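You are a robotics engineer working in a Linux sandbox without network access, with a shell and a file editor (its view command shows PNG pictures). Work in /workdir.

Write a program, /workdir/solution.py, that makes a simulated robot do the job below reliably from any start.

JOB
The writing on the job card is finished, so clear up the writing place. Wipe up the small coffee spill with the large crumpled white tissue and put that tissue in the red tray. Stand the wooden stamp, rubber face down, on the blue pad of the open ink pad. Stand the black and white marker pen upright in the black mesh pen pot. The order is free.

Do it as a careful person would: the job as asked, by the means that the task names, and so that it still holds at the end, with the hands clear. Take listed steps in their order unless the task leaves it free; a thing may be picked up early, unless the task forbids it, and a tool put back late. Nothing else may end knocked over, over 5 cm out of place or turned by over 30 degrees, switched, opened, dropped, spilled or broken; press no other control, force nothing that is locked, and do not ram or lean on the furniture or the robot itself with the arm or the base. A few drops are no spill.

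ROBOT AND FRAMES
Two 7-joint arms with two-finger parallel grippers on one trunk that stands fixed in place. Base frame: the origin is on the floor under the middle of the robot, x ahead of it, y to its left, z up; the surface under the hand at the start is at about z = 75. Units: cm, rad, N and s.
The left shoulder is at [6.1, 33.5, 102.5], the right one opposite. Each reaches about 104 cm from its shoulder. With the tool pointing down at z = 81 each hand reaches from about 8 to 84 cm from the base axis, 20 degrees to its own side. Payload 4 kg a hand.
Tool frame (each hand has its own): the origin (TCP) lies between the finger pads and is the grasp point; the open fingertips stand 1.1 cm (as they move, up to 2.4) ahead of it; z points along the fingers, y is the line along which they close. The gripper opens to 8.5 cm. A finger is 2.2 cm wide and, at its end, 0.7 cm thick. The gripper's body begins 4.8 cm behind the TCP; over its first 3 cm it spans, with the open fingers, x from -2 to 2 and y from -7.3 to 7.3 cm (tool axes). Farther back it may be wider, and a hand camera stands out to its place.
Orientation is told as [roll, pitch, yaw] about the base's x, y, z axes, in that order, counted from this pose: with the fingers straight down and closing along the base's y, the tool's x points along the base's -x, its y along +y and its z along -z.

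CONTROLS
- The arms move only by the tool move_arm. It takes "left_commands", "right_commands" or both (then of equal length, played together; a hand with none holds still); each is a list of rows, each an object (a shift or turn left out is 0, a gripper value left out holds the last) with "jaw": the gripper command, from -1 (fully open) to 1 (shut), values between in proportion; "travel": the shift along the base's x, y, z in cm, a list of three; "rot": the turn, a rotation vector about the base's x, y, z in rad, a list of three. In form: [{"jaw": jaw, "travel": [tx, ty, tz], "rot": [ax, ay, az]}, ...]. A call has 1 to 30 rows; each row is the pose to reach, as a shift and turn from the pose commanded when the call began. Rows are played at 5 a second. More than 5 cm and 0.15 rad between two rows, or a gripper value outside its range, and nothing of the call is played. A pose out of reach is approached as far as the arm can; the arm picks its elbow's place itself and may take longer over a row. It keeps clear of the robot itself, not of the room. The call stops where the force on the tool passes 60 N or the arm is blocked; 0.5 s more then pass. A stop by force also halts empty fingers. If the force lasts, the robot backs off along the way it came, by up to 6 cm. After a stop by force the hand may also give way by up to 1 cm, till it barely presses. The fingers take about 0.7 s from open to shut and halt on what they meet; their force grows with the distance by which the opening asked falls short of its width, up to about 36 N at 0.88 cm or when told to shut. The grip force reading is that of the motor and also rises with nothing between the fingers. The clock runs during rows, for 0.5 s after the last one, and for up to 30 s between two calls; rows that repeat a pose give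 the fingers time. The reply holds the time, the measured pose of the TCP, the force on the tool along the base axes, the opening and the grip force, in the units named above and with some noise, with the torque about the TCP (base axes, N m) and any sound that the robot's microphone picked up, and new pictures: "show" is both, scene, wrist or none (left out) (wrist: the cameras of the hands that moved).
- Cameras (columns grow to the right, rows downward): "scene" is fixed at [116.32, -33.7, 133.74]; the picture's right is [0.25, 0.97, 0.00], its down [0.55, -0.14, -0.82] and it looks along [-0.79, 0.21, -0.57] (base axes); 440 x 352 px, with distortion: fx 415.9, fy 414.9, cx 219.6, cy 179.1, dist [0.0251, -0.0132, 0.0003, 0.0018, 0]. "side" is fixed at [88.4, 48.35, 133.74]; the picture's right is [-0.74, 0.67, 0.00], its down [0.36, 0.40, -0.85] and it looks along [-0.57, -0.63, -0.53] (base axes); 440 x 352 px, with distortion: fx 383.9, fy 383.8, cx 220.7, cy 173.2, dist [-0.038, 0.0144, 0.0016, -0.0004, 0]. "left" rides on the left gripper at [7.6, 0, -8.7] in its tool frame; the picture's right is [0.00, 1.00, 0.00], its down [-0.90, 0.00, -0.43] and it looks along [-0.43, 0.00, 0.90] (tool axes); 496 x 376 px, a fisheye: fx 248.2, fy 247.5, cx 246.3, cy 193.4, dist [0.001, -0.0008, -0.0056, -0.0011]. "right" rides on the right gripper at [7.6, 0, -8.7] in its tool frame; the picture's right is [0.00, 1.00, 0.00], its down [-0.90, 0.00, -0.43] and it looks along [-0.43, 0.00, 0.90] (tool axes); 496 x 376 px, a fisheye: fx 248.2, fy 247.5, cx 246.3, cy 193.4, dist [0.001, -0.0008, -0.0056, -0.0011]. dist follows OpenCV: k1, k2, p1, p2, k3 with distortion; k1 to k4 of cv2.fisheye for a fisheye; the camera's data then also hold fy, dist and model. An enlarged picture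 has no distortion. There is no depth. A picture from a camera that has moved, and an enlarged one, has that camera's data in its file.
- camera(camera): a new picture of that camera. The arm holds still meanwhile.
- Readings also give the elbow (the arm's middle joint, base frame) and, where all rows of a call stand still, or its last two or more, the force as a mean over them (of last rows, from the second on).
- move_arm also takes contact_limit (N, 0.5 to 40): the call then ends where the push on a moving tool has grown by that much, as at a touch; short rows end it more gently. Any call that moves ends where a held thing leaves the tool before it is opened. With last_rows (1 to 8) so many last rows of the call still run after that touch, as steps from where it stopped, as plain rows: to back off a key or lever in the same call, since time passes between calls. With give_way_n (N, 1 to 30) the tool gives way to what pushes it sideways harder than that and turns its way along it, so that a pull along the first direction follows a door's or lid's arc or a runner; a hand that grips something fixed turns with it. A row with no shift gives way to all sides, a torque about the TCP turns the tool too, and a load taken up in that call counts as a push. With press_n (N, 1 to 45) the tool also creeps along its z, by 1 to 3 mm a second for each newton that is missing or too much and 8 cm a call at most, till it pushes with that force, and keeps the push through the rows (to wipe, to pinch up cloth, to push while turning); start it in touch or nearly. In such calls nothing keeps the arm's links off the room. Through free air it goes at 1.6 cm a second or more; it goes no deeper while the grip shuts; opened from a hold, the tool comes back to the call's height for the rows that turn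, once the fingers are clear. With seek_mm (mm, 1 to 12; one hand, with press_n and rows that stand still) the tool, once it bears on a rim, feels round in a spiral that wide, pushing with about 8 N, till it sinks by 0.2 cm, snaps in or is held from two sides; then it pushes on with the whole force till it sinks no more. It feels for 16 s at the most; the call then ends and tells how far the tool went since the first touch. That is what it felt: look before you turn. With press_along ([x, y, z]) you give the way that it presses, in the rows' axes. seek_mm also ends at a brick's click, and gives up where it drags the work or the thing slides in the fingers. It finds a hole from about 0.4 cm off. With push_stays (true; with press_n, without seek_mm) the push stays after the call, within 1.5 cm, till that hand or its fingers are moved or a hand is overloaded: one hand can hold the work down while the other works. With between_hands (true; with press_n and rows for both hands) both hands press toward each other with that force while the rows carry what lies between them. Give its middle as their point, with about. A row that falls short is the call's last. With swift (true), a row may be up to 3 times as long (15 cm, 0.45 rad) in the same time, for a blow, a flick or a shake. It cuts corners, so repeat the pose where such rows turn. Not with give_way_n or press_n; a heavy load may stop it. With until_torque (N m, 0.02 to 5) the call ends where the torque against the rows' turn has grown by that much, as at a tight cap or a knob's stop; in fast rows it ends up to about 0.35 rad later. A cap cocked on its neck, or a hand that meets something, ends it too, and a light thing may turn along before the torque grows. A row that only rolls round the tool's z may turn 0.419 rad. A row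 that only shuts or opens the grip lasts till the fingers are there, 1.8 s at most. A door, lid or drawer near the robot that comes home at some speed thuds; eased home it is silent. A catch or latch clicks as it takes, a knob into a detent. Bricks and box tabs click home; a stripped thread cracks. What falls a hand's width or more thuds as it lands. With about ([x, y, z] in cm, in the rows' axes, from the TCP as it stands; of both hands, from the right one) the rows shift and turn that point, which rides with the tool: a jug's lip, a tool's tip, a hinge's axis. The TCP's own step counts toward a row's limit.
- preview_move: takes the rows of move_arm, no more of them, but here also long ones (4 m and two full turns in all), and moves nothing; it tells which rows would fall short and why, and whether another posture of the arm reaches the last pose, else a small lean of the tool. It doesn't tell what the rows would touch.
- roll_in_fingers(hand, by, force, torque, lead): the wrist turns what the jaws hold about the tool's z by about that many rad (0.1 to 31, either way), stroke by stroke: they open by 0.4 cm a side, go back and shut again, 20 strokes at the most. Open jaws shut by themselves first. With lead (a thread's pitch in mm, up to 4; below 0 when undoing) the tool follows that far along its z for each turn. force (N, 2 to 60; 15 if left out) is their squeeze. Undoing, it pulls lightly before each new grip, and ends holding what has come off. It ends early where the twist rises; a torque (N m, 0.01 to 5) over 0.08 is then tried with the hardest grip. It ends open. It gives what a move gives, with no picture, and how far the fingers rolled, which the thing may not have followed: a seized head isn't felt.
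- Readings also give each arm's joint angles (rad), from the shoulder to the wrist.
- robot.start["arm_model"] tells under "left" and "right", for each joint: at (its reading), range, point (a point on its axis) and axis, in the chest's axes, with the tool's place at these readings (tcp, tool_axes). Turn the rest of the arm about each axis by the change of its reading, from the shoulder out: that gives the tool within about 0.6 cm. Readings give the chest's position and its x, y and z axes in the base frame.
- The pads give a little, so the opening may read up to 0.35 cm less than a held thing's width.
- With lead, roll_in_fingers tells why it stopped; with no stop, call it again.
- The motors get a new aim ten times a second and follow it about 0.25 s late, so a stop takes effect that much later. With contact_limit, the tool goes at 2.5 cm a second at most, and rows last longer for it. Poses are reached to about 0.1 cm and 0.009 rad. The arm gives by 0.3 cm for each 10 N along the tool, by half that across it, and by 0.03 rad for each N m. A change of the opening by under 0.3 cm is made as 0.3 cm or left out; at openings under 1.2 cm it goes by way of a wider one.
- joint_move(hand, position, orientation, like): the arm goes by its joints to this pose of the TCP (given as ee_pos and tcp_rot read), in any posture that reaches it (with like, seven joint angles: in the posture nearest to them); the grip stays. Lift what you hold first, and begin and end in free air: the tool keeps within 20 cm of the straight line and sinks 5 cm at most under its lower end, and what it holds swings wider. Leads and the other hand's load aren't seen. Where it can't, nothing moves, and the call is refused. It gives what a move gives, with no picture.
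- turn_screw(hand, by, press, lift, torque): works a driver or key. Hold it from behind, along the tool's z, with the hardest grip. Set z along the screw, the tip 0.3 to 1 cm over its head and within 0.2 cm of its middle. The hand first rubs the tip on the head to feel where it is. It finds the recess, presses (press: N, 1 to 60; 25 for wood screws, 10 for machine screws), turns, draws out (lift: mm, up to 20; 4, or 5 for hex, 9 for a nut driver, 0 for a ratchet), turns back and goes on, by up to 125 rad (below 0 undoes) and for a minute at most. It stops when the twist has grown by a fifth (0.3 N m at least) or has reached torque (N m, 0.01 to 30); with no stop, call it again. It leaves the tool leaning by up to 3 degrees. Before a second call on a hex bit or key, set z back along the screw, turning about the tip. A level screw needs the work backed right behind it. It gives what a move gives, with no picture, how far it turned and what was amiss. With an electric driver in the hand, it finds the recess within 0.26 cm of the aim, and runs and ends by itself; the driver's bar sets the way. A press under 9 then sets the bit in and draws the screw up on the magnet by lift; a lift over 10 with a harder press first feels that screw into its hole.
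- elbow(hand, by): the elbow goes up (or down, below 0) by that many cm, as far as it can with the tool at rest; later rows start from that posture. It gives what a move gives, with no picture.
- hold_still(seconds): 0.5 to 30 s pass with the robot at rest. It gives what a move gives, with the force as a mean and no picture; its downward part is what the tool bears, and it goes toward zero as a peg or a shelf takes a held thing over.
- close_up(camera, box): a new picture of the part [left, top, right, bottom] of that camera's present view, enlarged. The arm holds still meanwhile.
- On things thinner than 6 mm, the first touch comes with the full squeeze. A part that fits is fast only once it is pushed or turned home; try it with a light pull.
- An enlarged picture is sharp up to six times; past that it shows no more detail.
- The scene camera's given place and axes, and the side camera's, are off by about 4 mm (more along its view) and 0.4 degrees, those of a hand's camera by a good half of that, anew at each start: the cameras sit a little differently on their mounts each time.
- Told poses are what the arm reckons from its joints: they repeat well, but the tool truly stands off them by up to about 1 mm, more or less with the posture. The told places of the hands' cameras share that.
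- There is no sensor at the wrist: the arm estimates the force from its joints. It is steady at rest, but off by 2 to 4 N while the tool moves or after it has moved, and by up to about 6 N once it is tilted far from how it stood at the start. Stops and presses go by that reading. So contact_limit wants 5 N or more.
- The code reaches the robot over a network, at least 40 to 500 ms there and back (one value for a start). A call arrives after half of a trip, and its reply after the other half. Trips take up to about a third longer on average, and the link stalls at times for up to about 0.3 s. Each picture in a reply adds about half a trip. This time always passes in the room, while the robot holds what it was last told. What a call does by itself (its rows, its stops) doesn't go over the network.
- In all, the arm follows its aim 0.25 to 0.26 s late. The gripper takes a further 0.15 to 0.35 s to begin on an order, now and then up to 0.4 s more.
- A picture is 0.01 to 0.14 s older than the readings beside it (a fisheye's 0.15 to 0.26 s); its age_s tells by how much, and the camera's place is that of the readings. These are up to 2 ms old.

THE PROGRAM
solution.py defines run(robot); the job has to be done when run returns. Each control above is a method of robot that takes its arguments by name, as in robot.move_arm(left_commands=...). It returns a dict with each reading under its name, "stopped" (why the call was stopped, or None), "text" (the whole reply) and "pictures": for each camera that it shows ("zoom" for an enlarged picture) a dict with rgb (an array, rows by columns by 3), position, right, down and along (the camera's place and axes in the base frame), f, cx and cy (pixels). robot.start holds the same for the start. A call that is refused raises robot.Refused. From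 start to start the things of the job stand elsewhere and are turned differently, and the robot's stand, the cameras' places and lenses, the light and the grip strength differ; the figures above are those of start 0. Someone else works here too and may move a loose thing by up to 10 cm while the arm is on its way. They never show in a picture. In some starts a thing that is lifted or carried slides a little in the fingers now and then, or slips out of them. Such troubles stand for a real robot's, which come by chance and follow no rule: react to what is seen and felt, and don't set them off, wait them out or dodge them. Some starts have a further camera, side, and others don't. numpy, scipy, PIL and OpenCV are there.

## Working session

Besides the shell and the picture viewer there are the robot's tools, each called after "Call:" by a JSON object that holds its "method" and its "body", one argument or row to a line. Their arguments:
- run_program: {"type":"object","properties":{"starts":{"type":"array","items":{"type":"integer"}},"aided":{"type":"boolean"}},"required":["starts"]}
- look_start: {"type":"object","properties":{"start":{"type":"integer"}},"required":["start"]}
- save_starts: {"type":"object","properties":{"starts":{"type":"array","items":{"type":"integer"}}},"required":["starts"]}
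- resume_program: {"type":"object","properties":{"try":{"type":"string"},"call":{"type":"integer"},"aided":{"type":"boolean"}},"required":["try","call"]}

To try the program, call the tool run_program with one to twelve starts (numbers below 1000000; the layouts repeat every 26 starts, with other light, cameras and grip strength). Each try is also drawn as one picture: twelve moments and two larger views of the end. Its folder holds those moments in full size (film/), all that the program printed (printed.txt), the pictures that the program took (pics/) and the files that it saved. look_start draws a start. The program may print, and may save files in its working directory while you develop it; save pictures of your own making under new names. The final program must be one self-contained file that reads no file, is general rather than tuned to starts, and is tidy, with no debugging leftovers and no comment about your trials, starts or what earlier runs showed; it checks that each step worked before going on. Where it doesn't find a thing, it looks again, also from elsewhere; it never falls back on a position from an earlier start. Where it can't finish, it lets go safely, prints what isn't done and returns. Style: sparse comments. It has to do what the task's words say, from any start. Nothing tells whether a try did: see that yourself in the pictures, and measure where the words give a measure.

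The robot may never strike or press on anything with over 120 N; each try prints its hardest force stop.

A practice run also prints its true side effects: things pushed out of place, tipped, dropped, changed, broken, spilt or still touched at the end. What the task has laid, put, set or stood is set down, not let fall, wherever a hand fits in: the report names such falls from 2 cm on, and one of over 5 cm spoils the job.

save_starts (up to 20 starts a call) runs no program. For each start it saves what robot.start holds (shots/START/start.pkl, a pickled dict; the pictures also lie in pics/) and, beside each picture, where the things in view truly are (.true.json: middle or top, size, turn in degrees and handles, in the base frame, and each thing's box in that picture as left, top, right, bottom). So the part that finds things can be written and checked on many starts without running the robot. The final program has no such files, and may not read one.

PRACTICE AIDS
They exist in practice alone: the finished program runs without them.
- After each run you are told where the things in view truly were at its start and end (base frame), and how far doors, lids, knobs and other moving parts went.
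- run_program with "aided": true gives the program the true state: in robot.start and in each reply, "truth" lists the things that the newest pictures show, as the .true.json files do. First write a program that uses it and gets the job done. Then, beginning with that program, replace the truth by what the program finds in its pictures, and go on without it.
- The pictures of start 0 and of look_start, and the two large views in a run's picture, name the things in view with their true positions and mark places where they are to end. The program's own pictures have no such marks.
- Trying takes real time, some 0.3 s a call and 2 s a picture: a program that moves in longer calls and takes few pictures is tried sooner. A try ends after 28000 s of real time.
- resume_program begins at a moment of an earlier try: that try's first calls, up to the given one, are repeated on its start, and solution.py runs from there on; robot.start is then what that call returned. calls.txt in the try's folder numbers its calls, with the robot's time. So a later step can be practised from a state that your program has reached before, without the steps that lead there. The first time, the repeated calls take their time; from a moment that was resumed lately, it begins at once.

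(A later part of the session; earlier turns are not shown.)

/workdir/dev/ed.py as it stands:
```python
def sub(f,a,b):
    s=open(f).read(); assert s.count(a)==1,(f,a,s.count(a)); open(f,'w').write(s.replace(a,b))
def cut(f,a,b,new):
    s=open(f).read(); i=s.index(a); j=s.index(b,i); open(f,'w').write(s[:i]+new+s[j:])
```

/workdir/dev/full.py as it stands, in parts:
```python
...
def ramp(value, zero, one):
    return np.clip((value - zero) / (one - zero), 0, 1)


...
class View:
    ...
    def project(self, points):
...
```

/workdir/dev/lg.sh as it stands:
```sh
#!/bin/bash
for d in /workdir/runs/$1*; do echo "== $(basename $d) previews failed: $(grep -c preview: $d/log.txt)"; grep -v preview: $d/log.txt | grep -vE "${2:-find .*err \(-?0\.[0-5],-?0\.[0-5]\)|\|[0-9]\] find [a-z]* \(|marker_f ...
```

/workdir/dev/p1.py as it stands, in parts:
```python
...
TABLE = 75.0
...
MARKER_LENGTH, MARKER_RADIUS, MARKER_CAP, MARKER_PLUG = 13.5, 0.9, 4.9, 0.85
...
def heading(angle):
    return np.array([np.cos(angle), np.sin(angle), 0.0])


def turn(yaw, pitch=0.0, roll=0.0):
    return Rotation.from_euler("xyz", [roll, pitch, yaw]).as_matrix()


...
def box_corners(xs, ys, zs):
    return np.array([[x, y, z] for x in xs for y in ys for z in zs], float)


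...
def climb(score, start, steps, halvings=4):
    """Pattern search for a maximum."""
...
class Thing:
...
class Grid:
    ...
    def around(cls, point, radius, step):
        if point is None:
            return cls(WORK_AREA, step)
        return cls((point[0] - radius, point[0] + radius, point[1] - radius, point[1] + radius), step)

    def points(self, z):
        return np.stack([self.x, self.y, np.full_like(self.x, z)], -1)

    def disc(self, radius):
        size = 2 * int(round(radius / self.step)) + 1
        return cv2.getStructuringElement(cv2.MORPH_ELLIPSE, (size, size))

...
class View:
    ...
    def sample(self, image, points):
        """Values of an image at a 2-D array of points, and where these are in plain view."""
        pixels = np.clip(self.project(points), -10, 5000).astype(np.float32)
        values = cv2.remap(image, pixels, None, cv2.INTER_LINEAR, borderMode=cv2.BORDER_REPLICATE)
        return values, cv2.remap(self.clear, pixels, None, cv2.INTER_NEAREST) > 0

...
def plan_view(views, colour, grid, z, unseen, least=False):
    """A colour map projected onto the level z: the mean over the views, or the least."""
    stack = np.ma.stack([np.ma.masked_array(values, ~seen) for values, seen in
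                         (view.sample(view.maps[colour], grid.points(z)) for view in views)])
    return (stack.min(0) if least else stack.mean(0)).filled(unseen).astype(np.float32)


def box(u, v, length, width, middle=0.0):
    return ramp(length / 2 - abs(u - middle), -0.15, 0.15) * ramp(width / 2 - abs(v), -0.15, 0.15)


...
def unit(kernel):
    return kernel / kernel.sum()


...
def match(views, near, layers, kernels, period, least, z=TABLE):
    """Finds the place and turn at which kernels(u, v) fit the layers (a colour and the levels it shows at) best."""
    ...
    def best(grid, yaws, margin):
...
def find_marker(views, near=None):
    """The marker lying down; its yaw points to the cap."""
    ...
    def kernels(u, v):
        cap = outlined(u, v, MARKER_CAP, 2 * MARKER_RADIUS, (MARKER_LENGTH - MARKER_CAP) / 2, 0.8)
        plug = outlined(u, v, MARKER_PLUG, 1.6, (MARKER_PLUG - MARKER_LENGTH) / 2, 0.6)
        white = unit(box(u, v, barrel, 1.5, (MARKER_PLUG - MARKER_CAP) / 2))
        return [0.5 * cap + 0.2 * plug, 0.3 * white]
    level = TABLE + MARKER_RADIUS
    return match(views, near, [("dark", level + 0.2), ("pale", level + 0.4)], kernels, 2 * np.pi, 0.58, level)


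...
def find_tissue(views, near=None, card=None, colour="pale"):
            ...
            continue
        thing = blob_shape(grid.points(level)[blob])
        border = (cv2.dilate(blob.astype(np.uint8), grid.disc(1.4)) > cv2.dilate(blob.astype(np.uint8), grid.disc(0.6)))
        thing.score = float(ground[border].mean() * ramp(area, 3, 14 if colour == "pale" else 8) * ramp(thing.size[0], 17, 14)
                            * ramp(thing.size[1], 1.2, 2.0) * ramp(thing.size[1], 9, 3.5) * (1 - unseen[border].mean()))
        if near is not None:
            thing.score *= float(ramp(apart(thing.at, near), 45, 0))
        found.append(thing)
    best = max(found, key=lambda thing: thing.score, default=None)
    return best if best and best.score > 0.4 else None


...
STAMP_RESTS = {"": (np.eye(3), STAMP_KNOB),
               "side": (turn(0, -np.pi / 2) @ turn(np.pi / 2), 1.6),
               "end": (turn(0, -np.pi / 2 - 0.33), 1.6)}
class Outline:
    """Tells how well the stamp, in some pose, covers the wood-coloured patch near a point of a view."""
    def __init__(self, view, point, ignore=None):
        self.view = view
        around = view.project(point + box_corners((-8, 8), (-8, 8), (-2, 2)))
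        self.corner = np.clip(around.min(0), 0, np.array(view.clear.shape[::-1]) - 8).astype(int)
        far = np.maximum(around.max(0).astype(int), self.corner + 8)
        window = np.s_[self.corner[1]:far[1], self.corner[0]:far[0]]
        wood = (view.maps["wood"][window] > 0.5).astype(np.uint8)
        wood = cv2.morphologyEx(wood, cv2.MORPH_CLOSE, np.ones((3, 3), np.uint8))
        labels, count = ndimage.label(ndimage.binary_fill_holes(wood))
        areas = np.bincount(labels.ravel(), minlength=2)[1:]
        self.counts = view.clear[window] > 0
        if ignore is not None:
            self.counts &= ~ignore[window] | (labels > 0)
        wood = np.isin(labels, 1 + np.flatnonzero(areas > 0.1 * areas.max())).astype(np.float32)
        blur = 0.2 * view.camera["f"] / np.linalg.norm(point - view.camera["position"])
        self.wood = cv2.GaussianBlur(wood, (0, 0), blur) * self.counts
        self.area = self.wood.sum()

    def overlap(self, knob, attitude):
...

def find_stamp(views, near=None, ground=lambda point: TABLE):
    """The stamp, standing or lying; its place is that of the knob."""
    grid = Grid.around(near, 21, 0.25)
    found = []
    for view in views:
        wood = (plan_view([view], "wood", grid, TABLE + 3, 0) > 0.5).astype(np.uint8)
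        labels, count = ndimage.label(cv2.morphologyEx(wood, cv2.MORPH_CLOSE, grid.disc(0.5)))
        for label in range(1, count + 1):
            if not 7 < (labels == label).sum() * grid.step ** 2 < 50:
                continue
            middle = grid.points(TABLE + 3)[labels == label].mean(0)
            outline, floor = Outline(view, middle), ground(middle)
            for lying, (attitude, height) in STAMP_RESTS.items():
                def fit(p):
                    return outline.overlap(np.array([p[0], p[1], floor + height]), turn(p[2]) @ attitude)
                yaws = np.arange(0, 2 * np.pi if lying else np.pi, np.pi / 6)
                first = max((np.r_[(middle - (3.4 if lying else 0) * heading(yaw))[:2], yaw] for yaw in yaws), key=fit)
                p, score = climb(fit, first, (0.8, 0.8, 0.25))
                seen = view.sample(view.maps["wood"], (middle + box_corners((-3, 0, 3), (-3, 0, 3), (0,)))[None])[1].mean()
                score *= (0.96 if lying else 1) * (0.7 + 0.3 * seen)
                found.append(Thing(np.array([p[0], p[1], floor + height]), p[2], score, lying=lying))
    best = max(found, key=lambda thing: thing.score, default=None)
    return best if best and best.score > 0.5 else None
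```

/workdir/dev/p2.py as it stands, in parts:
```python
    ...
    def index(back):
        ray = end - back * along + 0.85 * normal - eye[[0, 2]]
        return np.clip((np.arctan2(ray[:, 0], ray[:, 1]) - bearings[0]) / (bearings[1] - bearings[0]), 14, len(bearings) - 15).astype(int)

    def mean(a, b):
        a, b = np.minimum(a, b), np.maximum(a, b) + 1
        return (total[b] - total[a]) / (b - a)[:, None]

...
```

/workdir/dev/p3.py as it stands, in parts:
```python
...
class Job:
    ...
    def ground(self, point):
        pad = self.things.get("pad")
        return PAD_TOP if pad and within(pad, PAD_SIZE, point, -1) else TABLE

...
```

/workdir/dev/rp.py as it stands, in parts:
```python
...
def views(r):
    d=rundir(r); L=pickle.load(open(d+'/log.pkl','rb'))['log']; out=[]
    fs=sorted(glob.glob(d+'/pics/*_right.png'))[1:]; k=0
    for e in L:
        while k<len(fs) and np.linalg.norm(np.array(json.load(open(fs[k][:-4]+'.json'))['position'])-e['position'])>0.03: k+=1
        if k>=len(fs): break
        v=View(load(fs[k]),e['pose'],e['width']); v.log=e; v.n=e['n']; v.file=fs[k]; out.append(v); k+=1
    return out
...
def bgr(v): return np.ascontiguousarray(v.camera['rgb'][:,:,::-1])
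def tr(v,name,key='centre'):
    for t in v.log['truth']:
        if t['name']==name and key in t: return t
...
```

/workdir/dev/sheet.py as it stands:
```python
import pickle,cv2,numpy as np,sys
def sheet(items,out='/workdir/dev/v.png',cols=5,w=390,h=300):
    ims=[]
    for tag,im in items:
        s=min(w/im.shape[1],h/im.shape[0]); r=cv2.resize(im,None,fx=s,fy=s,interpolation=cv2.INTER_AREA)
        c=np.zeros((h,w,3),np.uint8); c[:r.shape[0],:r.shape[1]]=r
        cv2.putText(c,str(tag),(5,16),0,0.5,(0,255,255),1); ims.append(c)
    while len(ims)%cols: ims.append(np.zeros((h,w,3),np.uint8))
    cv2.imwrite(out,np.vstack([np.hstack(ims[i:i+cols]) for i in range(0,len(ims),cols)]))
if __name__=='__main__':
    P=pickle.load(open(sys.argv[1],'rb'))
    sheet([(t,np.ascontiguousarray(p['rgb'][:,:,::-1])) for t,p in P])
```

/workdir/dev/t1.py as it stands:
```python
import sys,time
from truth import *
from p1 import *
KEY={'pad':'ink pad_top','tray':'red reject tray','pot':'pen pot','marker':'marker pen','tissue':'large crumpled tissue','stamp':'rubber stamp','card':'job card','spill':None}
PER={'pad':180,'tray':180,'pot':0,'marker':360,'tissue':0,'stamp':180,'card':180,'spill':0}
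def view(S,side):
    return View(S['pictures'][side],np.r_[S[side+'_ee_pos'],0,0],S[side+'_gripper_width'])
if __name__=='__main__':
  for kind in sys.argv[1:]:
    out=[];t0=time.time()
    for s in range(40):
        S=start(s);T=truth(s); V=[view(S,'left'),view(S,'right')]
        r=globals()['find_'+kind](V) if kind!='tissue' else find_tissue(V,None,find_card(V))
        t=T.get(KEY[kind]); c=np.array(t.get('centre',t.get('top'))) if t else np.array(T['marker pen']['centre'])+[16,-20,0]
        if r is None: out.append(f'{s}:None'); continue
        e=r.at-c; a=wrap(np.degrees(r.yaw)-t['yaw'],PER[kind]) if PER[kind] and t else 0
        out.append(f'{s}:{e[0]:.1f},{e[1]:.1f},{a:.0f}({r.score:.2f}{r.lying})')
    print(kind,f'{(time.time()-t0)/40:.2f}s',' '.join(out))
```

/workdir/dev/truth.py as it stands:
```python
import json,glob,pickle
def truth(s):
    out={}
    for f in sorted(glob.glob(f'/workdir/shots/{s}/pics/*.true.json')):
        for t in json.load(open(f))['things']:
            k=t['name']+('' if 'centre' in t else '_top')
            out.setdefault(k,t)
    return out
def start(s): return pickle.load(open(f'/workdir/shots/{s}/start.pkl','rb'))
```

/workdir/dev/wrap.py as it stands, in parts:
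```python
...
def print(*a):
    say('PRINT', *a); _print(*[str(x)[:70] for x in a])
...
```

```bash
cd /workdir/dev && cat > q1.py <<'E'
from rp import *
V=views('29_66'); it=[]
for v in V:
    if v.n in (18,39,112,114,115): it.append((v.n,bgr(v)))
V=views('29_68')
for v in V[3:]:
    t=tr(v,'rubber stamp')
    if t and t.get('tilt',0)>60 and len(it)<9: it.append(('68 %d'%v.n,bgr(v)))
sheet(it,cols=3,w=496,h=376)
E
python3 q1.py; ./lg.sh 029_start68 'find (pad|pot|tray|card|tissue|spill|marker)' 50
```

```text
== 029_start68 previews failed: 2
[14|6] find stamp (44.5,-1.0,81.4) y37 s0.86   err (-0.4,-0.4) 0d
[14|6] CHECK marker_first False {'centre': [45.0, 11.0, 75.9], 'tilt': 0, 'yaw': 90.0}
[14|7] plan 0.7 (44,-1,82)(-30,0) (36,-18,83)(-123,0)
[18|8] find stamp (44.7,-0.7,81.4) y34 s0.86   err (-0.2,-0.1) -3d
[20|9] find stamp (44.7,-0.7,81.4) y35 s0.85   err (-0.2,-0.1) -2d
[26|12] grip 0 -> 3.12 at (44.74,-0.74,81.55)
[28|14] plan 0.6 (36,-18,83)(-121,0)
[28|15] INJECT drop stamp [43.43, -3.43, 90.55] 0.0 [([50.4, -1.2, 77.3], 107, 18.0)]
[28|15] PRINT Setback: the held thing left the tool
[38|18] find stamp None 
[38|18] CHECK stamp_is_on_pad False {'centre': [50.4, -1.2, 77.3], 'tilt': 107, 'yaw': 18.0}
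[41|19] find stamp (51.2,-1.0,81.4) y26 s0.59   err (0.8,0.2) 8d
[41|20] plan 0.6 (51,-1,82)(-30,0) (36,-17,83)(-111,0)
[44|21] find stamp (52.4,-0.4,76.6) y203 s0.60 end  err (2.0,0.8) 5d
[44|22] plan 34.1 (53,-0,78)(-157,-20) (36,-16,83)(-234,89)
[50|23] find stamp (52.5,-0.2,76.6) y197 s0.80 end  err (2.1,1.0) -1d
[51|24] find stamp (51.0,-0.9,81.4) y17 s0.76   err (0.6,0.3) -1d
[56|27] grip 0 -> 0.0 at (50.95,-0.82,81.54)
[56|27] PRINT Setback: the stamp is not in the fingers
[61|30] find stamp None 
[61|30] CHECK stamp_is_on_pad False {'centre': [50.4, -1.2, 77.3], 'tilt': 107, 'yaw': 18.0}
[64|31] find stamp (48.0,-1.6,76.6) y17 s0.69 end  err (-2.4,-0.4) -1d
[64|32] plan 0.9 (47,-2,78)(-163,45) (37,-18,83)(-236,-64)
[69|33] find stamp (51.3,-0.8,81.4) y16 s0.69   err (0.9,0.4) -2d
[69|34] plan 0.5 (51,-1,82)(-30,0) (37,-17,83)(-101,0)
[75|35] find stamp (52.3,-0.5,76.6) y199 s0.61 end  err (1.9,0.7) 1d
[75|37] plan 33.9 (53,-0,78)(-161,-20) (36,-16,83)(-236,89)
[80|38] find stamp (52.7,-0.2,76.6) y197 s0.80 end  err (2.3,1.0) -1d
[82|39] find stamp (52.6,-0.2,76.6) y197 s0.83 end  err (2.2,1.0) -1d
[88|42] grip 0 -> 3.17 at (52.85,-0.12,77.86)
[90|45] plan 84.9 (37,-18,83)(-56,89)
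[92|46]   stop: stopped in row 4 (right hand): the held thing left the tool; the commanded pose  [52.8, 0.0, 90.41] [-0.3, -2.1, 0
[92|46] PRINT Setback: stopped in row 4 (right hand): the held thing left the tool; the commanded pose is now the measured one
[97|49] find stamp None 
[97|49] CHECK stamp_is_on_pad False {'centre': [52.9, -0.2, 78.9], 'tilt': 0, 'yaw': -157.0}
[97|50] plan 1.4 (44,6,78)(-90,45) (61,-40,87)(-90,-45)
[109|55] grip 0 -> 1.69 at (44.80,6.02,77.66)
[110|57] plan 0.9 (61,-40,87)(-90,-45)
[110|58] INJECT drop marker [44.63, 6.02, 101.63] 0.0 [([44.7, 10.8, 75.9], 0, 88.0)]
[110|58] PRINT Setback: the held thing left the tool
[122|60] CHECK marker_is_in_pot False {'centre': [44.7, 10.8, 75.9], 'tilt': 0, 'yaw': 88.0}
[126|62] plan 1.3 (44,6,78)(-94,45) (61,-40,87)(-90,-45)
[138|67] grip 0 -> 1.69 at (44.14,5.94,77.64)
[139|69] plan 1.0 (61,-40,87)(-90,-45)
[146|70] held marker w 1.69 foot (61.2,-37.6,87.5) tilt 0 T [61.2, -37.8, 94.2] tilt 90 foot [87.4, 100.9]
[157|74] grip 4.0 -> 3.95 at (61.25,-39.90,87.11)
[161|76] CHECK marker_is_in_pot True {'centre': [61.4, -41.6, 82.1], 'tilt': 90, 'yaw': -91.0}
[163|77] CHECK marker_is_in_pot True {'centre': [61.4, -41.6, 82.1], 'tilt': 90, 'yaw': -91.0}
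[164|78] PRINT Not done: the stamp is not on the ink pad; the spill is not wiped up
```

View /workdir/dev/v.png

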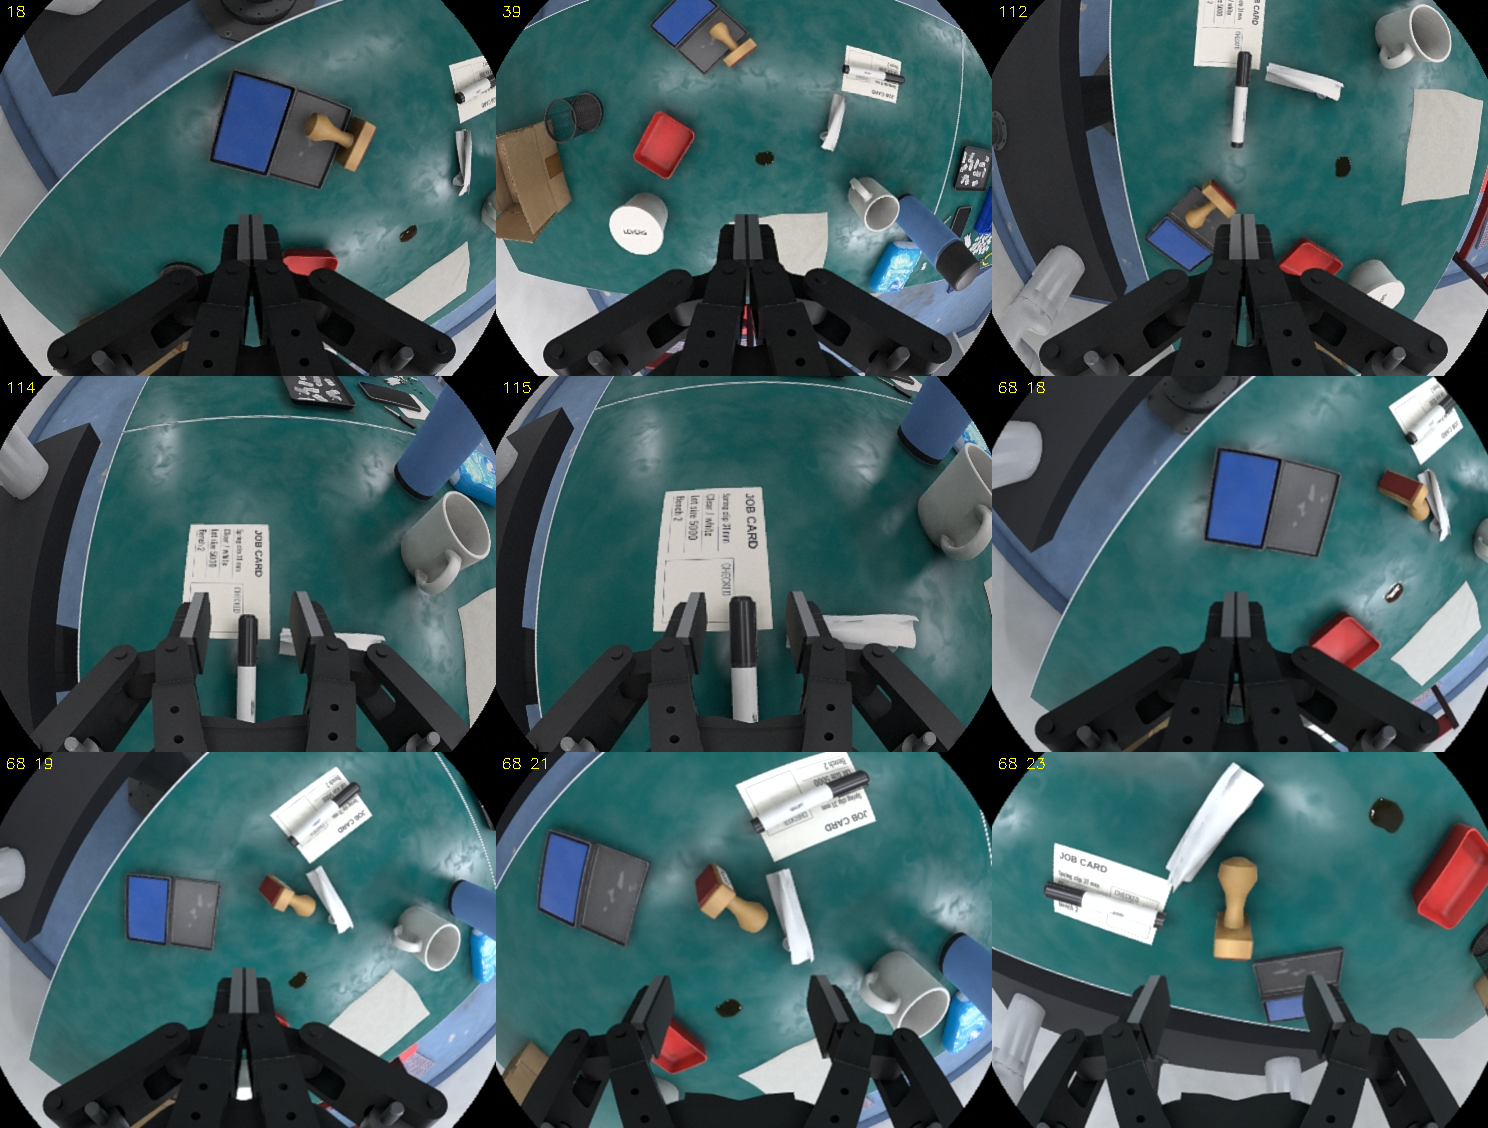

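```bash
cd /workdir/dev && cat > q2.py <<'E'
from rp import *
it=[]
def crop(v,p,im,r=50):
    u,w=v.project(np.array(p)).astype(int); im=cv2.copyMakeBorder(im,r,r,r,r,0); return im[w:w+2*r,u:u+2*r]
for run,ns in (('29_68',(18,19,21,24,31,33)),('29_71',(17,38)),('29_66',(18,)),('25_52',None)):
    V=views(run)
    for v in V:
        t=tr(v,'rubber stamp')
        if not t: continue
        if ns is None:
            if v.n not in (8,9): continue
        elif v.n not in ns: continue
        red=v.rgb[...,0]/v.rgb[...,1]; blue=v.rgb[...,2]/v.rgb[...,1]; g=v.rgb[...,1]
        warm=ramp(v.rgb[...,0]/v.rgb[...,2],1.25,1.5)*ramp(red,0.95,1.05)
        m=(np.dstack([warm*0.6,v.maps['wood'],v.maps['red']])*255).astype(np.uint8)
        it.append((f'{run} {v.n}',np.hstack([crop(v,t['centre'],bgr(v)),crop(v,t['centre'],m)])))
sheet(it,cols=3,w=500,h=250)
E
python3 q2.py
```

```text
Traceback (most recent call last):
  File "/workdir/dev/q2.py", line 17, in <module>
    sheet(it,cols=3,w=500,h=250)
    ~~~~~^^^^^^^^^^^^^^^^^^^^^^^
  File "/workdir/dev/sheet.py", line 5, in sheet
    s=min(w/im.shape[1],h/im.shape[0]); r=cv2.resize(im,None,fx=s,fy=s,interpolation=cv2.INTER_AREA)
                        ~^~~~~~~~~~~~
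ZeroDivisionError: division by zero
```

View /workdir/dev/v.png

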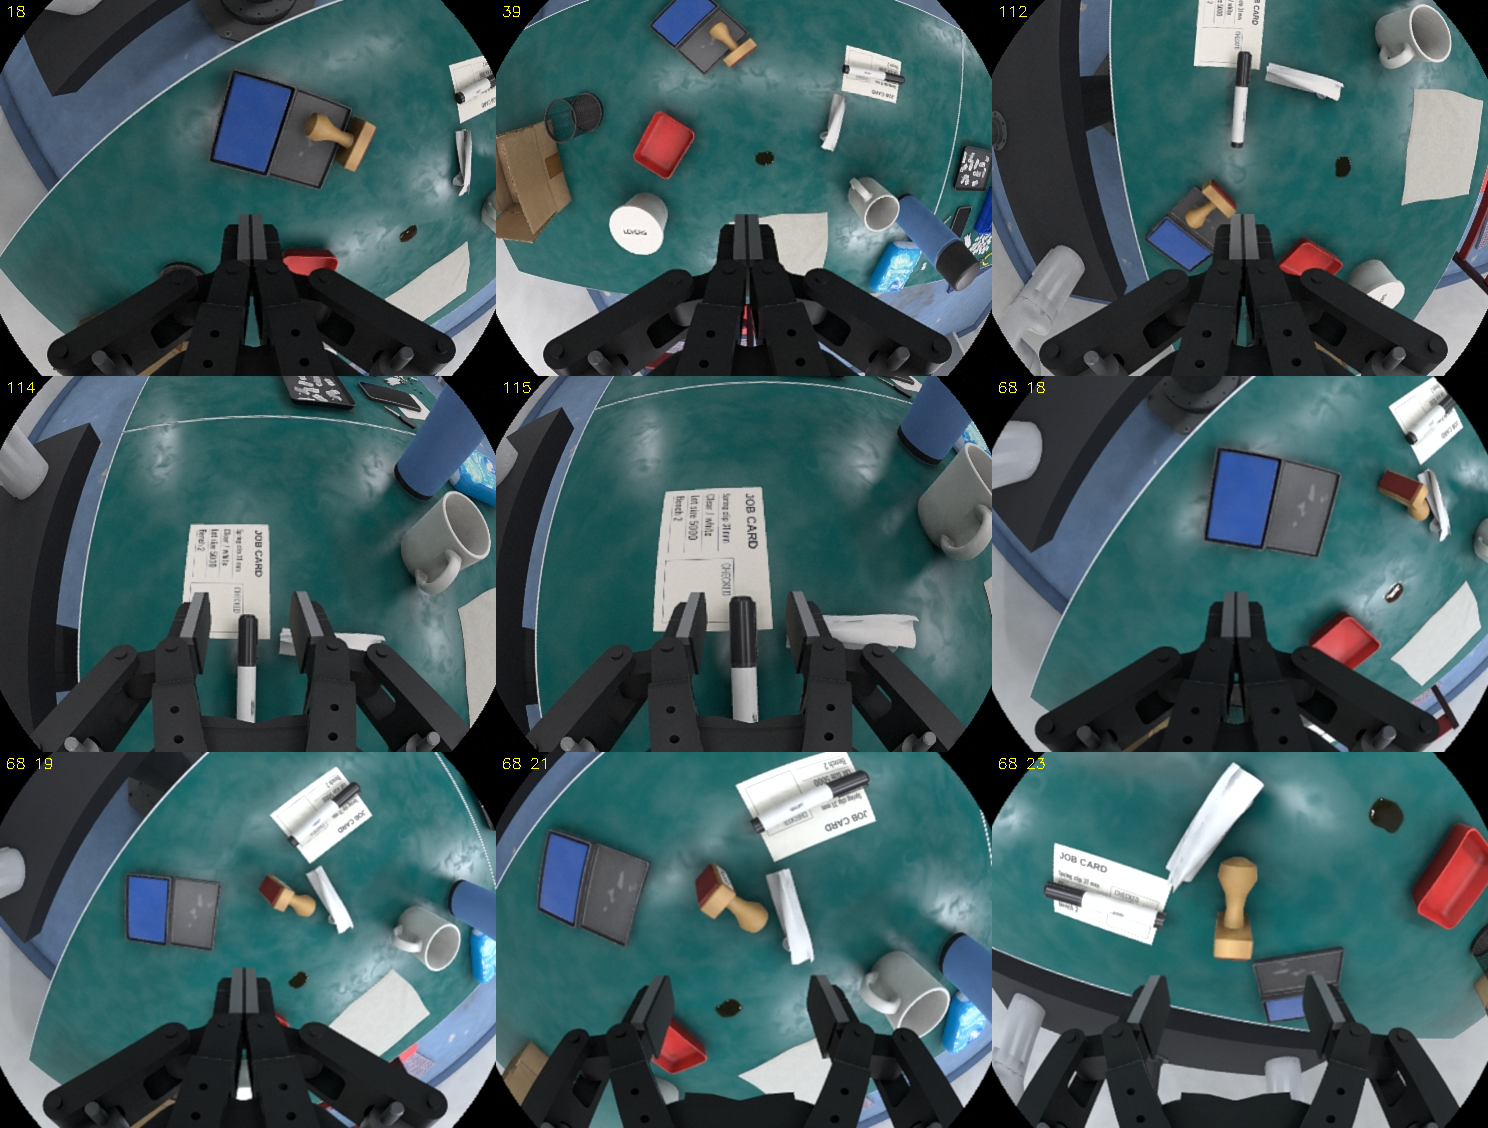

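```bash
cd /workdir/dev && sed -i 's/u,w=v.project(np.array(p)).astype(int);/u,w=np.clip(v.project(np.array(p)).astype(int),0,[495,375]);/' q2.py && python3 q2.py
```

```text
(no output)
```

View /workdir/dev/v.png

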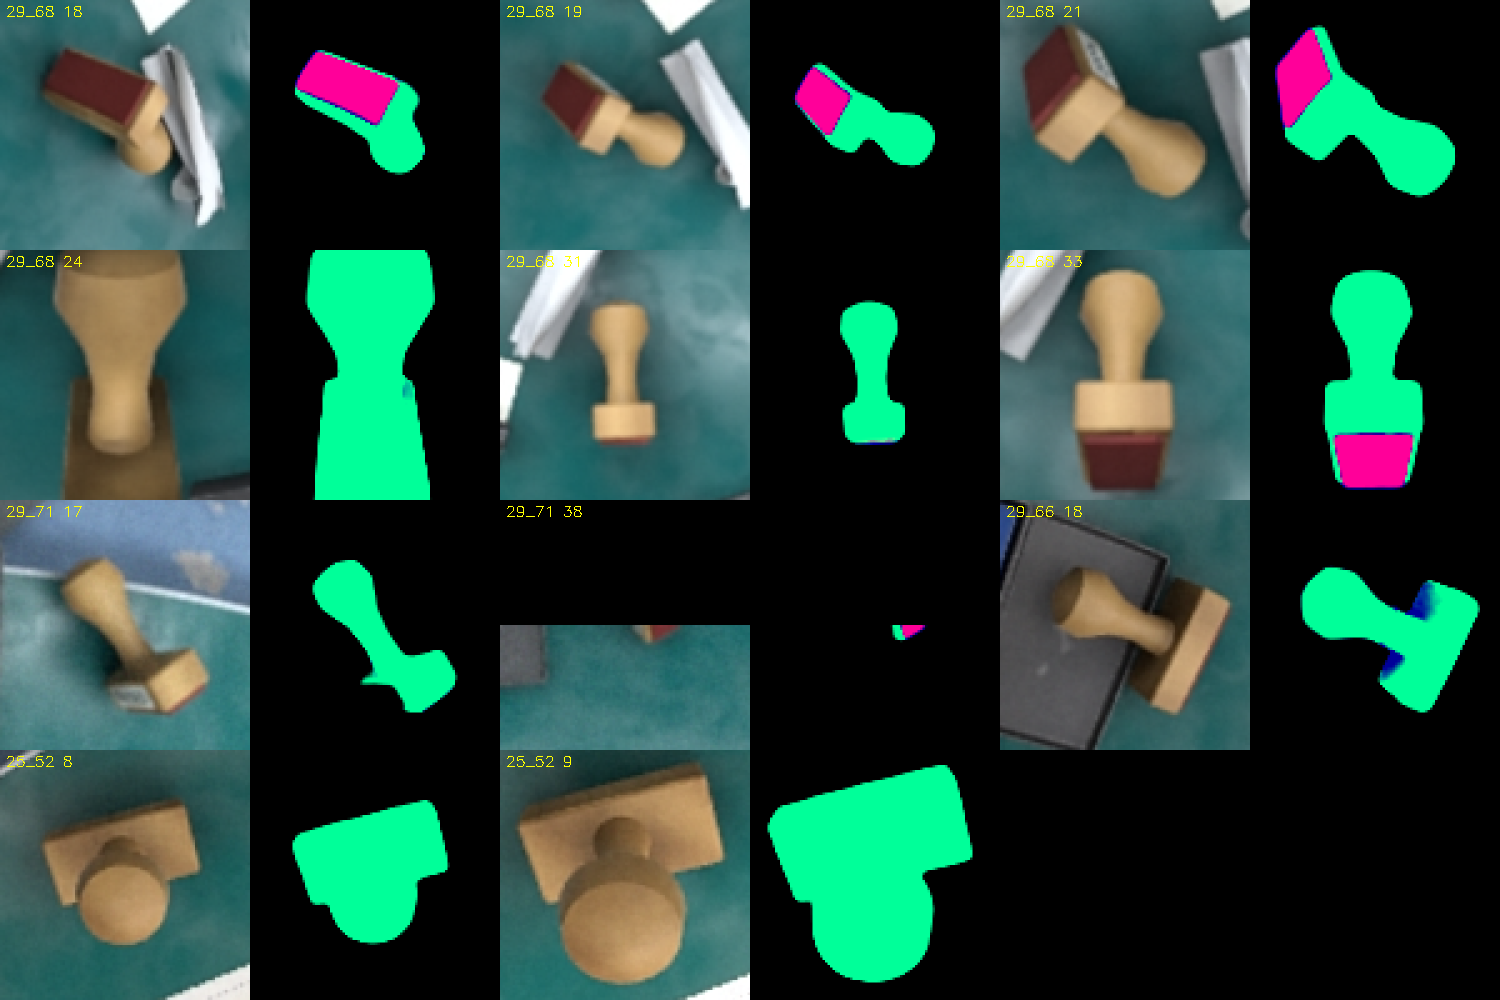

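```bash
cd /workdir/dev && cp p1.py p1_v33.py && cp p2.py p2_v33.py && cp p3.py p3_v33.py && cat > m1.py <<'E'
from ed import *
# ---- marker finder
sub('p1.py','''        white = unit(box(u, v, barrel, 1.5, (MARKER_PLUG - MARKER_CAP) / 2))
        return [0.5 * cap + 0.2 * plug, 0.3 * white]
    level = TABLE + MARKER_RADIUS
    return match(views, near, [("dark", level + 0.2), ("pale", level + 0.4)], kernels, 2 * np.pi, 0.58, level)
''','''        white, edged, beside = (box(u, v, barrel, width, (MARKER_PLUG - MARKER_CAP) / 2) for width in (1.5, 2.2, 3.8))
        return [0.5 * cap + 0.2 * plug, 0.3 * unit(white), 0.2 * (unit(beside - edged) - unit(white))]
    level = TABLE + MARKER_RADIUS
    return match(views, near, [("dark", level + 0.2), ("pale", level + 0.4), ("table", level)], kernels, 2 * np.pi, 0.58, level)
''')
# ---- stamp finder
sub('p1.py','''        wood = (view.maps["wood"][window] > 0.5).astype(np.uint8)
        wood = cv2.morphologyEx(wood, cv2.MORPH_CLOSE, np.ones((3, 3), np.uint8))
''','''        wood = view.maps["wood"][window] > 0.5
        reds, _ = ndimage.label(view.maps["red"][window] > 0.5)
        touching = np.unique(reds[ndimage.binary_dilation(wood, iterations=2)])
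        for red in touching[touching > 0]:
            if np.percentile(view.rgb[window][reds == red, 0], 90) < 0.95:  # the rubber face is darker than the tray
                wood |= reds == red
        wood = cv2.morphologyEx(wood.astype(np.uint8), cv2.MORPH_CLOSE, np.ones((3, 3), np.uint8))
''')
cut('p1.py','def find_stamp(','    best = max(found, key=lambda thing: thing.score, default=None)\n    return best if best and best.score > 0.5 else None','XXXX')
s=open('p1.py').read(); s=s[:s.index('XXXX')]+'''def stamp_fits(view, middle, floor):
    """The poses in which the stamp would best give the patch round `middle`, for each way that it can rest."""
    outline = Outline(view, middle)
    seen = view.sample(view.maps["wood"], (middle + box_corners((-3, 0, 3), (-3, 0, 3), (0,)))[None])[1].mean()
    for lying, (attitude, height) in STAMP_RESTS.items():
        def fit(p):
            return outline.overlap(np.array([p[0], p[1], floor + height]), turn(p[2]) @ attitude)

        def guess(yaw):
            return np.r_[(middle - (3.4 if lying else 0) * heading(yaw))[:2], yaw]
        yaw = max(np.arange(0, 2 * np.pi if lying else np.pi, np.pi / 6), key=lambda yaw: fit(guess(yaw)))
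        for first in (yaw, yaw + np.pi) if lying else (yaw,):
            p, score = climb(fit, guess(first), (0.8, 0.8, 0.25))
            yield Thing(np.array([p[0], p[1], floor + height]), p[2], score * (0.96 if lying else 1) * (0.7 + 0.3 * seen), lying=lying)


def find_stamp(views, near=None, ground=lambda point: TABLE, earlier=()):
    """The stamp, standing or lying; its place is that of the knob. One outline can fit several poses, so other views have a say."""
    grid = Grid.around(near, 21, 0.25)
    found = []
    for view in views:
        wood = (plan_view([view], "wood", grid, TABLE + 3, 0) > 0.5).astype(np.uint8)
        labels, count = ndimage.label(cv2.morphologyEx(wood, cv2.MORPH_CLOSE, grid.disc(0.5)))
        for label in range(1, count + 1):
            if not 7 < (labels == label).sum() * grid.step ** 2 < 50:
                continue
            middle = grid.points(TABLE + 3)[labels == label].mean(0)
            others = [Outline(other, middle) for other in (*views, *earlier) if other is not view]
            for fit in stamp_fits(view, middle, ground(middle)):
                attitude = turn(fit.yaw) @ STAMP_RESTS[fit.lying][0]
                found.append((fit.score + 0.5 * sum(other.overlap(fit.at, attitude) for other in others), fit))
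    return max((pair for pair in found if pair[1].score > 0.5), key=lambda pair: pair[0], default=(0, None))[1]
'''
open('p1.py','w').write(s)
E
python3 m1.py; cat > q3.py <<'E'
from rp import *
import time
for run in ('29_66','29_67','29_68','29_69','29_71','25_52'):
    V=views(run); print(run)
    for i,v in enumerate(V):
        t=tr(v,'rubber stamp')
        if not t or v.log['hold'] or (run!='25_52' and t.get('tilt',0)<30) or v.n>60: continue
        if not v.clear[tuple(np.clip(v.project(np.array(t['centre'])).astype(int),0,[495,375])[::-1])]: continue
        E=[w for w in V[max(0,i-3):i] if not w.log['hold'] and (run=='25_52' or w.n>15)]
        t0=time.time()
        a=find_stamp([v],np.array(t['centre'])); b=find_stamp([v],np.array(t['centre']),earlier=E)
        f=lambda r: r and f"({r.at[0]:.1f},{r.at[1]:.1f}) {np.degrees(r.yaw)%360:.0f} {r.lying or 'up'} {r.score:.2f}"
        print(' ',v.n,t['centre'][:2],t['tilt'],t['yaw'],'|',f(a),'|',f(b),f'{time.time()-t0:.1f}s')
V=views('29_66')
for v in V:
    if v.n in (112,114,115):
        r=find_marker([v],np.array([46,0,76])); print(v.n,r)
v=[v for v in views('29_68') if v.n==19][0]
m=v.maps['red']>0.5; L,n=ndimage.label(m)
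for k in range(1,n+1):
    if (L==k).sum()>30: print((L==k).sum(),np.percentile(v.rgb[L==k,0],[10,50,90]))
E
python3 q3.py
```

```text
29_66
  18 [41.2, -16.5] 85 -50.0 | (39.5,-17.5) 41 side 0.78 | (39.5,-17.5) 41 side 0.78 0.1s
  38 [41.2, -16.5] 85 -50.0 | (39.2,-17.6) 41 side 0.81 | (39.2,-17.6) 41 side 0.81 0.1s
  39 [41.2, -16.5] 85 -50.0 | (39.1,-17.9) 41 side 0.80 | (39.1,-17.9) 41 side 0.80 0.1s
  59 [41.2, -16.5] 85 -50.0 | (39.3,-17.7) 41 side 0.80 | (39.3,-17.7) 41 side 0.80 0.1s
  60 [41.2, -16.5] 85 -50.0 | (39.1,-18.0) 41 side 0.80 | (39.1,-18.0) 41 side 0.80 0.1s
29_67
29_68
  18 [50.4, -1.2] 107 18.0 | (52.2,-0.4) 198 end 0.82 | (52.2,-0.4) 198 end 0.82 0.2s
  19 [50.4, -1.2] 107 18.0 | (51.2,-1.0) 26 up 0.59 | (51.2,-1.0) 26 up 0.59 0.1s
  21 [50.4, -1.2] 107 18.0 | (52.5,-0.5) 199 end 0.61 | (52.5,-0.5) 199 end 0.61 0.2s
  23 [50.4, -1.2] 107 18.0 | (52.4,-0.3) 197 end 0.80 | (52.4,-0.3) 197 end 0.80 0.2s
  24 [50.4, -1.2] 107 18.0 | (52.5,-0.4) 197 end 0.83 | (52.5,-0.4) 197 end 0.83 0.2s
  30 [50.4, -1.2] 107 18.0 | None | None 0.0s
  31 [50.4, -1.2] 107 18.0 | (52.6,-0.1) 201 end 0.78 | (52.6,-0.1) 201 end 0.78 0.1s
  33 [50.4, -1.2] 107 18.0 | (51.3,-0.6) 17 up 0.70 | (52.9,-0.1) 197 end 0.63 0.1s
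  35 [50.4, -1.2] 107 18.0 | (52.5,-0.5) 199 end 0.61 | (52.5,-0.5) 199 end 0.61 0.1s
  38 [50.4, -1.2] 107 18.0 | (52.6,-0.1) 199 end 0.80 | (52.6,-0.1) 199 end 0.80 0.1s
  39 [50.4, -1.2] 107 18.0 | (52.6,-0.2) 197 end 0.83 | (52.6,-0.2) 197 end 0.83 0.1s
29_69
29_71
  17 [29.4, -11.3] 107 -142.0 | (28.1,-12.7) 39 end 0.70 | (28.1,-12.7) 39 end 0.70 0.1s
  37 [29.4, -11.3] 107 -142.0 | (28.1,-12.8) 44 end 0.64 | (28.1,-12.8) 44 end 0.64 0.1s
  38 [29.4, -11.3] 107 -142.0 | None | None 0.0s
25_52
  5 [37.5, 11.5] 0 76.0 | (37.2,11.3) 81 up 0.81 | (37.2,11.3) 81 up 0.81 0.1s
  6 [37.5, 11.5] 0 76.0 | (37.1,11.2) 73 up 0.85 | (37.1,11.2) 73 up 0.85 0.1s
  8 [37.5, 11.5] 0 76.0 | (37.1,11.5) 77 up 0.87 | (37.1,11.5) 77 up 0.87 0.2s
  9 [37.5, 11.5] 0 76.0 | (37.2,11.5) 77 up 0.88 | (37.2,11.5) 77 up 0.88 0.2s
  21 [50.4, -18.1] 0 99.0 | (50.6,-18.3) 99 up 0.85 | (50.6,-18.3) 99 up 0.85 0.1s
  32 [50.4, -18.1] 0 99.0 | (50.1,-19.2) 99 up 0.84 | (50.1,-19.2) 99 up 0.84 0.1s
  43 [50.4, -18.1] 0 99.0 | (50.1,-19.1) 95 up 0.85 | (50.1,-19.1) 95 up 0.85 0.1s
  58 [50.4, -18.1] 0 99.0 | None | None 0.0s
  59 [50.4, -18.1] 0 99.0 | (49.0,-18.1) 94 up 0.83 | (49.0,-18.1) 94 up 0.83 0.1s
112 Thing(at=array([46.6,  0.2, 75.9]), yaw=np.float64(1.4922565104551517), score=0.9018149375915527, size=(0.0, 0.0), lying='')
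114 Thing(at=array([47.95,  8.6 , 75.9 ]), yaw=np.float64(4.485496177625427), score=0.7120621204376221, size=(0.0, 0.0), lying='')
115 Thing(at=array([47.95,  8.6 , 75.9 ]), yaw=np.float64(4.485496177625427), score=0.6962974071502686, size=(0.0, 0.0), lying='')
330 [0.70051256 0.77591324 0.96627038]
103 [0.56432294 0.9925611  1.45058074]
173 [0.45080833 2.25852251 2.41363168]
44 [0.55315937 0.68783587 0.91684983]
```

```bash
cd /workdir/dev && python3 - <<'E'
from ed import *
sub('p1.py','if np.percentile(view.rgb[window][reds == red, 0], 90) < 0.95:','if np.median(view.rgb[window][reds == red, 0]) < 1.2:')
E
python3 q3.py | sed -n 8,24p; python3 t1.py stamp marker 2>&1 | tail -8
```

```text
29_68
  18 [50.4, -1.2] 107 18.0 | (52.2,-0.4) 198 end 0.82 | (52.2,-0.4) 198 end 0.82 0.1s
  19 [50.4, -1.2] 107 18.0 | (52.2,-0.4) 199 end 0.79 | (52.2,-0.4) 199 end 0.79 0.1s
  21 [50.4, -1.2] 107 18.0 | (52.2,-0.6) 199 end 0.78 | (52.2,-0.6) 199 end 0.78 0.2s
  23 [50.4, -1.2] 107 18.0 | (52.4,-0.3) 197 end 0.80 | (52.4,-0.3) 197 end 0.80 0.2s
  24 [50.4, -1.2] 107 18.0 | (52.5,-0.4) 197 end 0.83 | (52.5,-0.4) 197 end 0.83 0.2s
  30 [50.4, -1.2] 107 18.0 | None | None 0.0s
  31 [50.4, -1.2] 107 18.0 | (52.6,-0.1) 201 end 0.78 | (52.6,-0.1) 201 end 0.78 0.1s
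  33 [50.4, -1.2] 107 18.0 | (52.6,-0.0) 201 end 0.79 | (52.6,-0.0) 201 end 0.79 0.2s
  35 [50.4, -1.2] 107 18.0 | (52.3,-0.5) 199 end 0.78 | (52.3,-0.5) 199 end 0.78 0.2s
  38 [50.4, -1.2] 107 18.0 | (52.6,-0.1) 199 end 0.80 | (52.6,-0.1) 199 end 0.80 0.2s
  39 [50.4, -1.2] 107 18.0 | (52.6,-0.2) 197 end 0.83 | (52.6,-0.2) 197 end 0.83 0.2s
29_69
29_71
  17 [29.4, -11.3] 107 -142.0 | (28.1,-12.7) 39 end 0.70 | (28.1,-12.7) 39 end 0.70 0.1s
  37 [29.4, -11.3] 107 -142.0 | (28.1,-12.8) 44 end 0.64 | (28.1,-12.8) 44 end 0.64 0.1s
  38 [29.4, -11.3] 107 -142.0 | None | None 0.0s
stamp 0.21s 0:-0.3,0.5,3(0.79) 1:-0.0,-0.5,6(0.83) 2:0.0,0.5,-3(0.80) 3:0.1,0.1,3(0.85) 4:-0.2,-0.0,-2(0.87) 5:0.0,-0.1,-1(0.79) 6:0.1,0.2,-1(0.81) 7:-0.0,-0.0,-2(0.83) 8:-0.0,-0.2,1(0.86) 9:-0.6,-0.0,10(0.82) 10:0.2,-0.0,1(0.85) 11:-0.1,-0.0,1(0.84) 12:-0.1,-0.0,1(0.84) 13:-0.2,-0.1,-0(0.85) 14:-0.3,0.2,-5(0.78) 15:0.2,0.3,2(0.80) 16:-0.2,-0.3,4(0.84) 17:-0.3,0.1,-1(0.79) 18:-0.0,0.2,-1(0.85) 19:0.0,0.1,3(0.85) 20:-0.2,0.1,2(0.86) 21:-0.1,-0.2,-4(0.84) 22:-0.5,-0.2,1(0.81) 23:-0.4,-0.1,-1(0.79) 24:None 25:0.0,-0.2,-2(0.77) 26:-0.1,-0.2,-0(0.84) 27:-0.1,-0.3,7(0.77) 28:0.2,-0.0,-5(0.79) 29:0.3,0.1,-3(0.86) 30:-0.1,0.1,2(0.82) 31:-0.3,0.4,-6(0.76) 32:-0.7,-0.0,2(0.76) 33:-0.2,-0.1,7(0.83) 34:-0.2,-0.3,1(0.86) 35:-0.2,-0.1,3(0.86) 36:0.0,0.1,-2(0.86) 37:-0.2,-0.1,-2(0.86) 38:-0.2,0.7,-3(0.74) 39:-0.1,0.1,-2(0.85)
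marker 0.67s 0:-0.6,-0.2,0(0.64) 1:-0.1,-0.2,0(0.71) 2:0.2,0.1,0(0.72) 3:-0.3,-0.2,0(0.70) 4:-0.2,0.0,0(0.73) 5:-0.3,-0.1,0(0.75) 6:0.1,-0.0,0(0.83) 7:-0.3,0.0,0(0.69) 8:-0.1,-0.1,0(0.73) 9:-0.3,-0.0,0(0.76) 10:-0.1,-0.0,0(0.74) 11:-0.5,-0.4,-2(0.79) 12:-0.3,-0.3,2(0.75) 13:-0.4,0.0,0(0.77) 14:-0.5,0.4,-2(0.74) 15:-0.1,-0.0,0(0.78) 16:-0.6,-0.3,-2(0.72) 17:-0.4,0.1,0(0.73) 18:-0.4,0.0,0(0.75) 19:0.2,0.0,0(0.67) 20:-0.2,0.0,0(0.76) 21:-0.2,-0.1,0(0.72) 22:-0.4,-0.4,0(0.77) 23:-0.5,-0.3,0(0.74) 24:-0.7,-0.4,0(0.82) 25:-0.2,-0.2,0(0.74) 26:-0.4,-0.2,0(0.76) 27:-0.2,-0.2,0(0.76) 28:-0.1,0.1,0(0.73) 29:-0.0,-0.2,-2(0.77) 30:-0.4,-0.2,0(0.71) 31:-0.4,0.2,0(0.75) 32:-0.3,-0.0,-3(0.79) 33:-0.3,0.2,-2(0.71) 34:-0.5,-0.1,0(0.70) 35:-0.4,-0.2,0(0.72) 36:0.0,-0.3,0(0.78) 37:-0.4,-0.0,0(0.80) 38:-0.2,0.1,0(0.77) 39:-0.3,-0.1,0(0.76)
```

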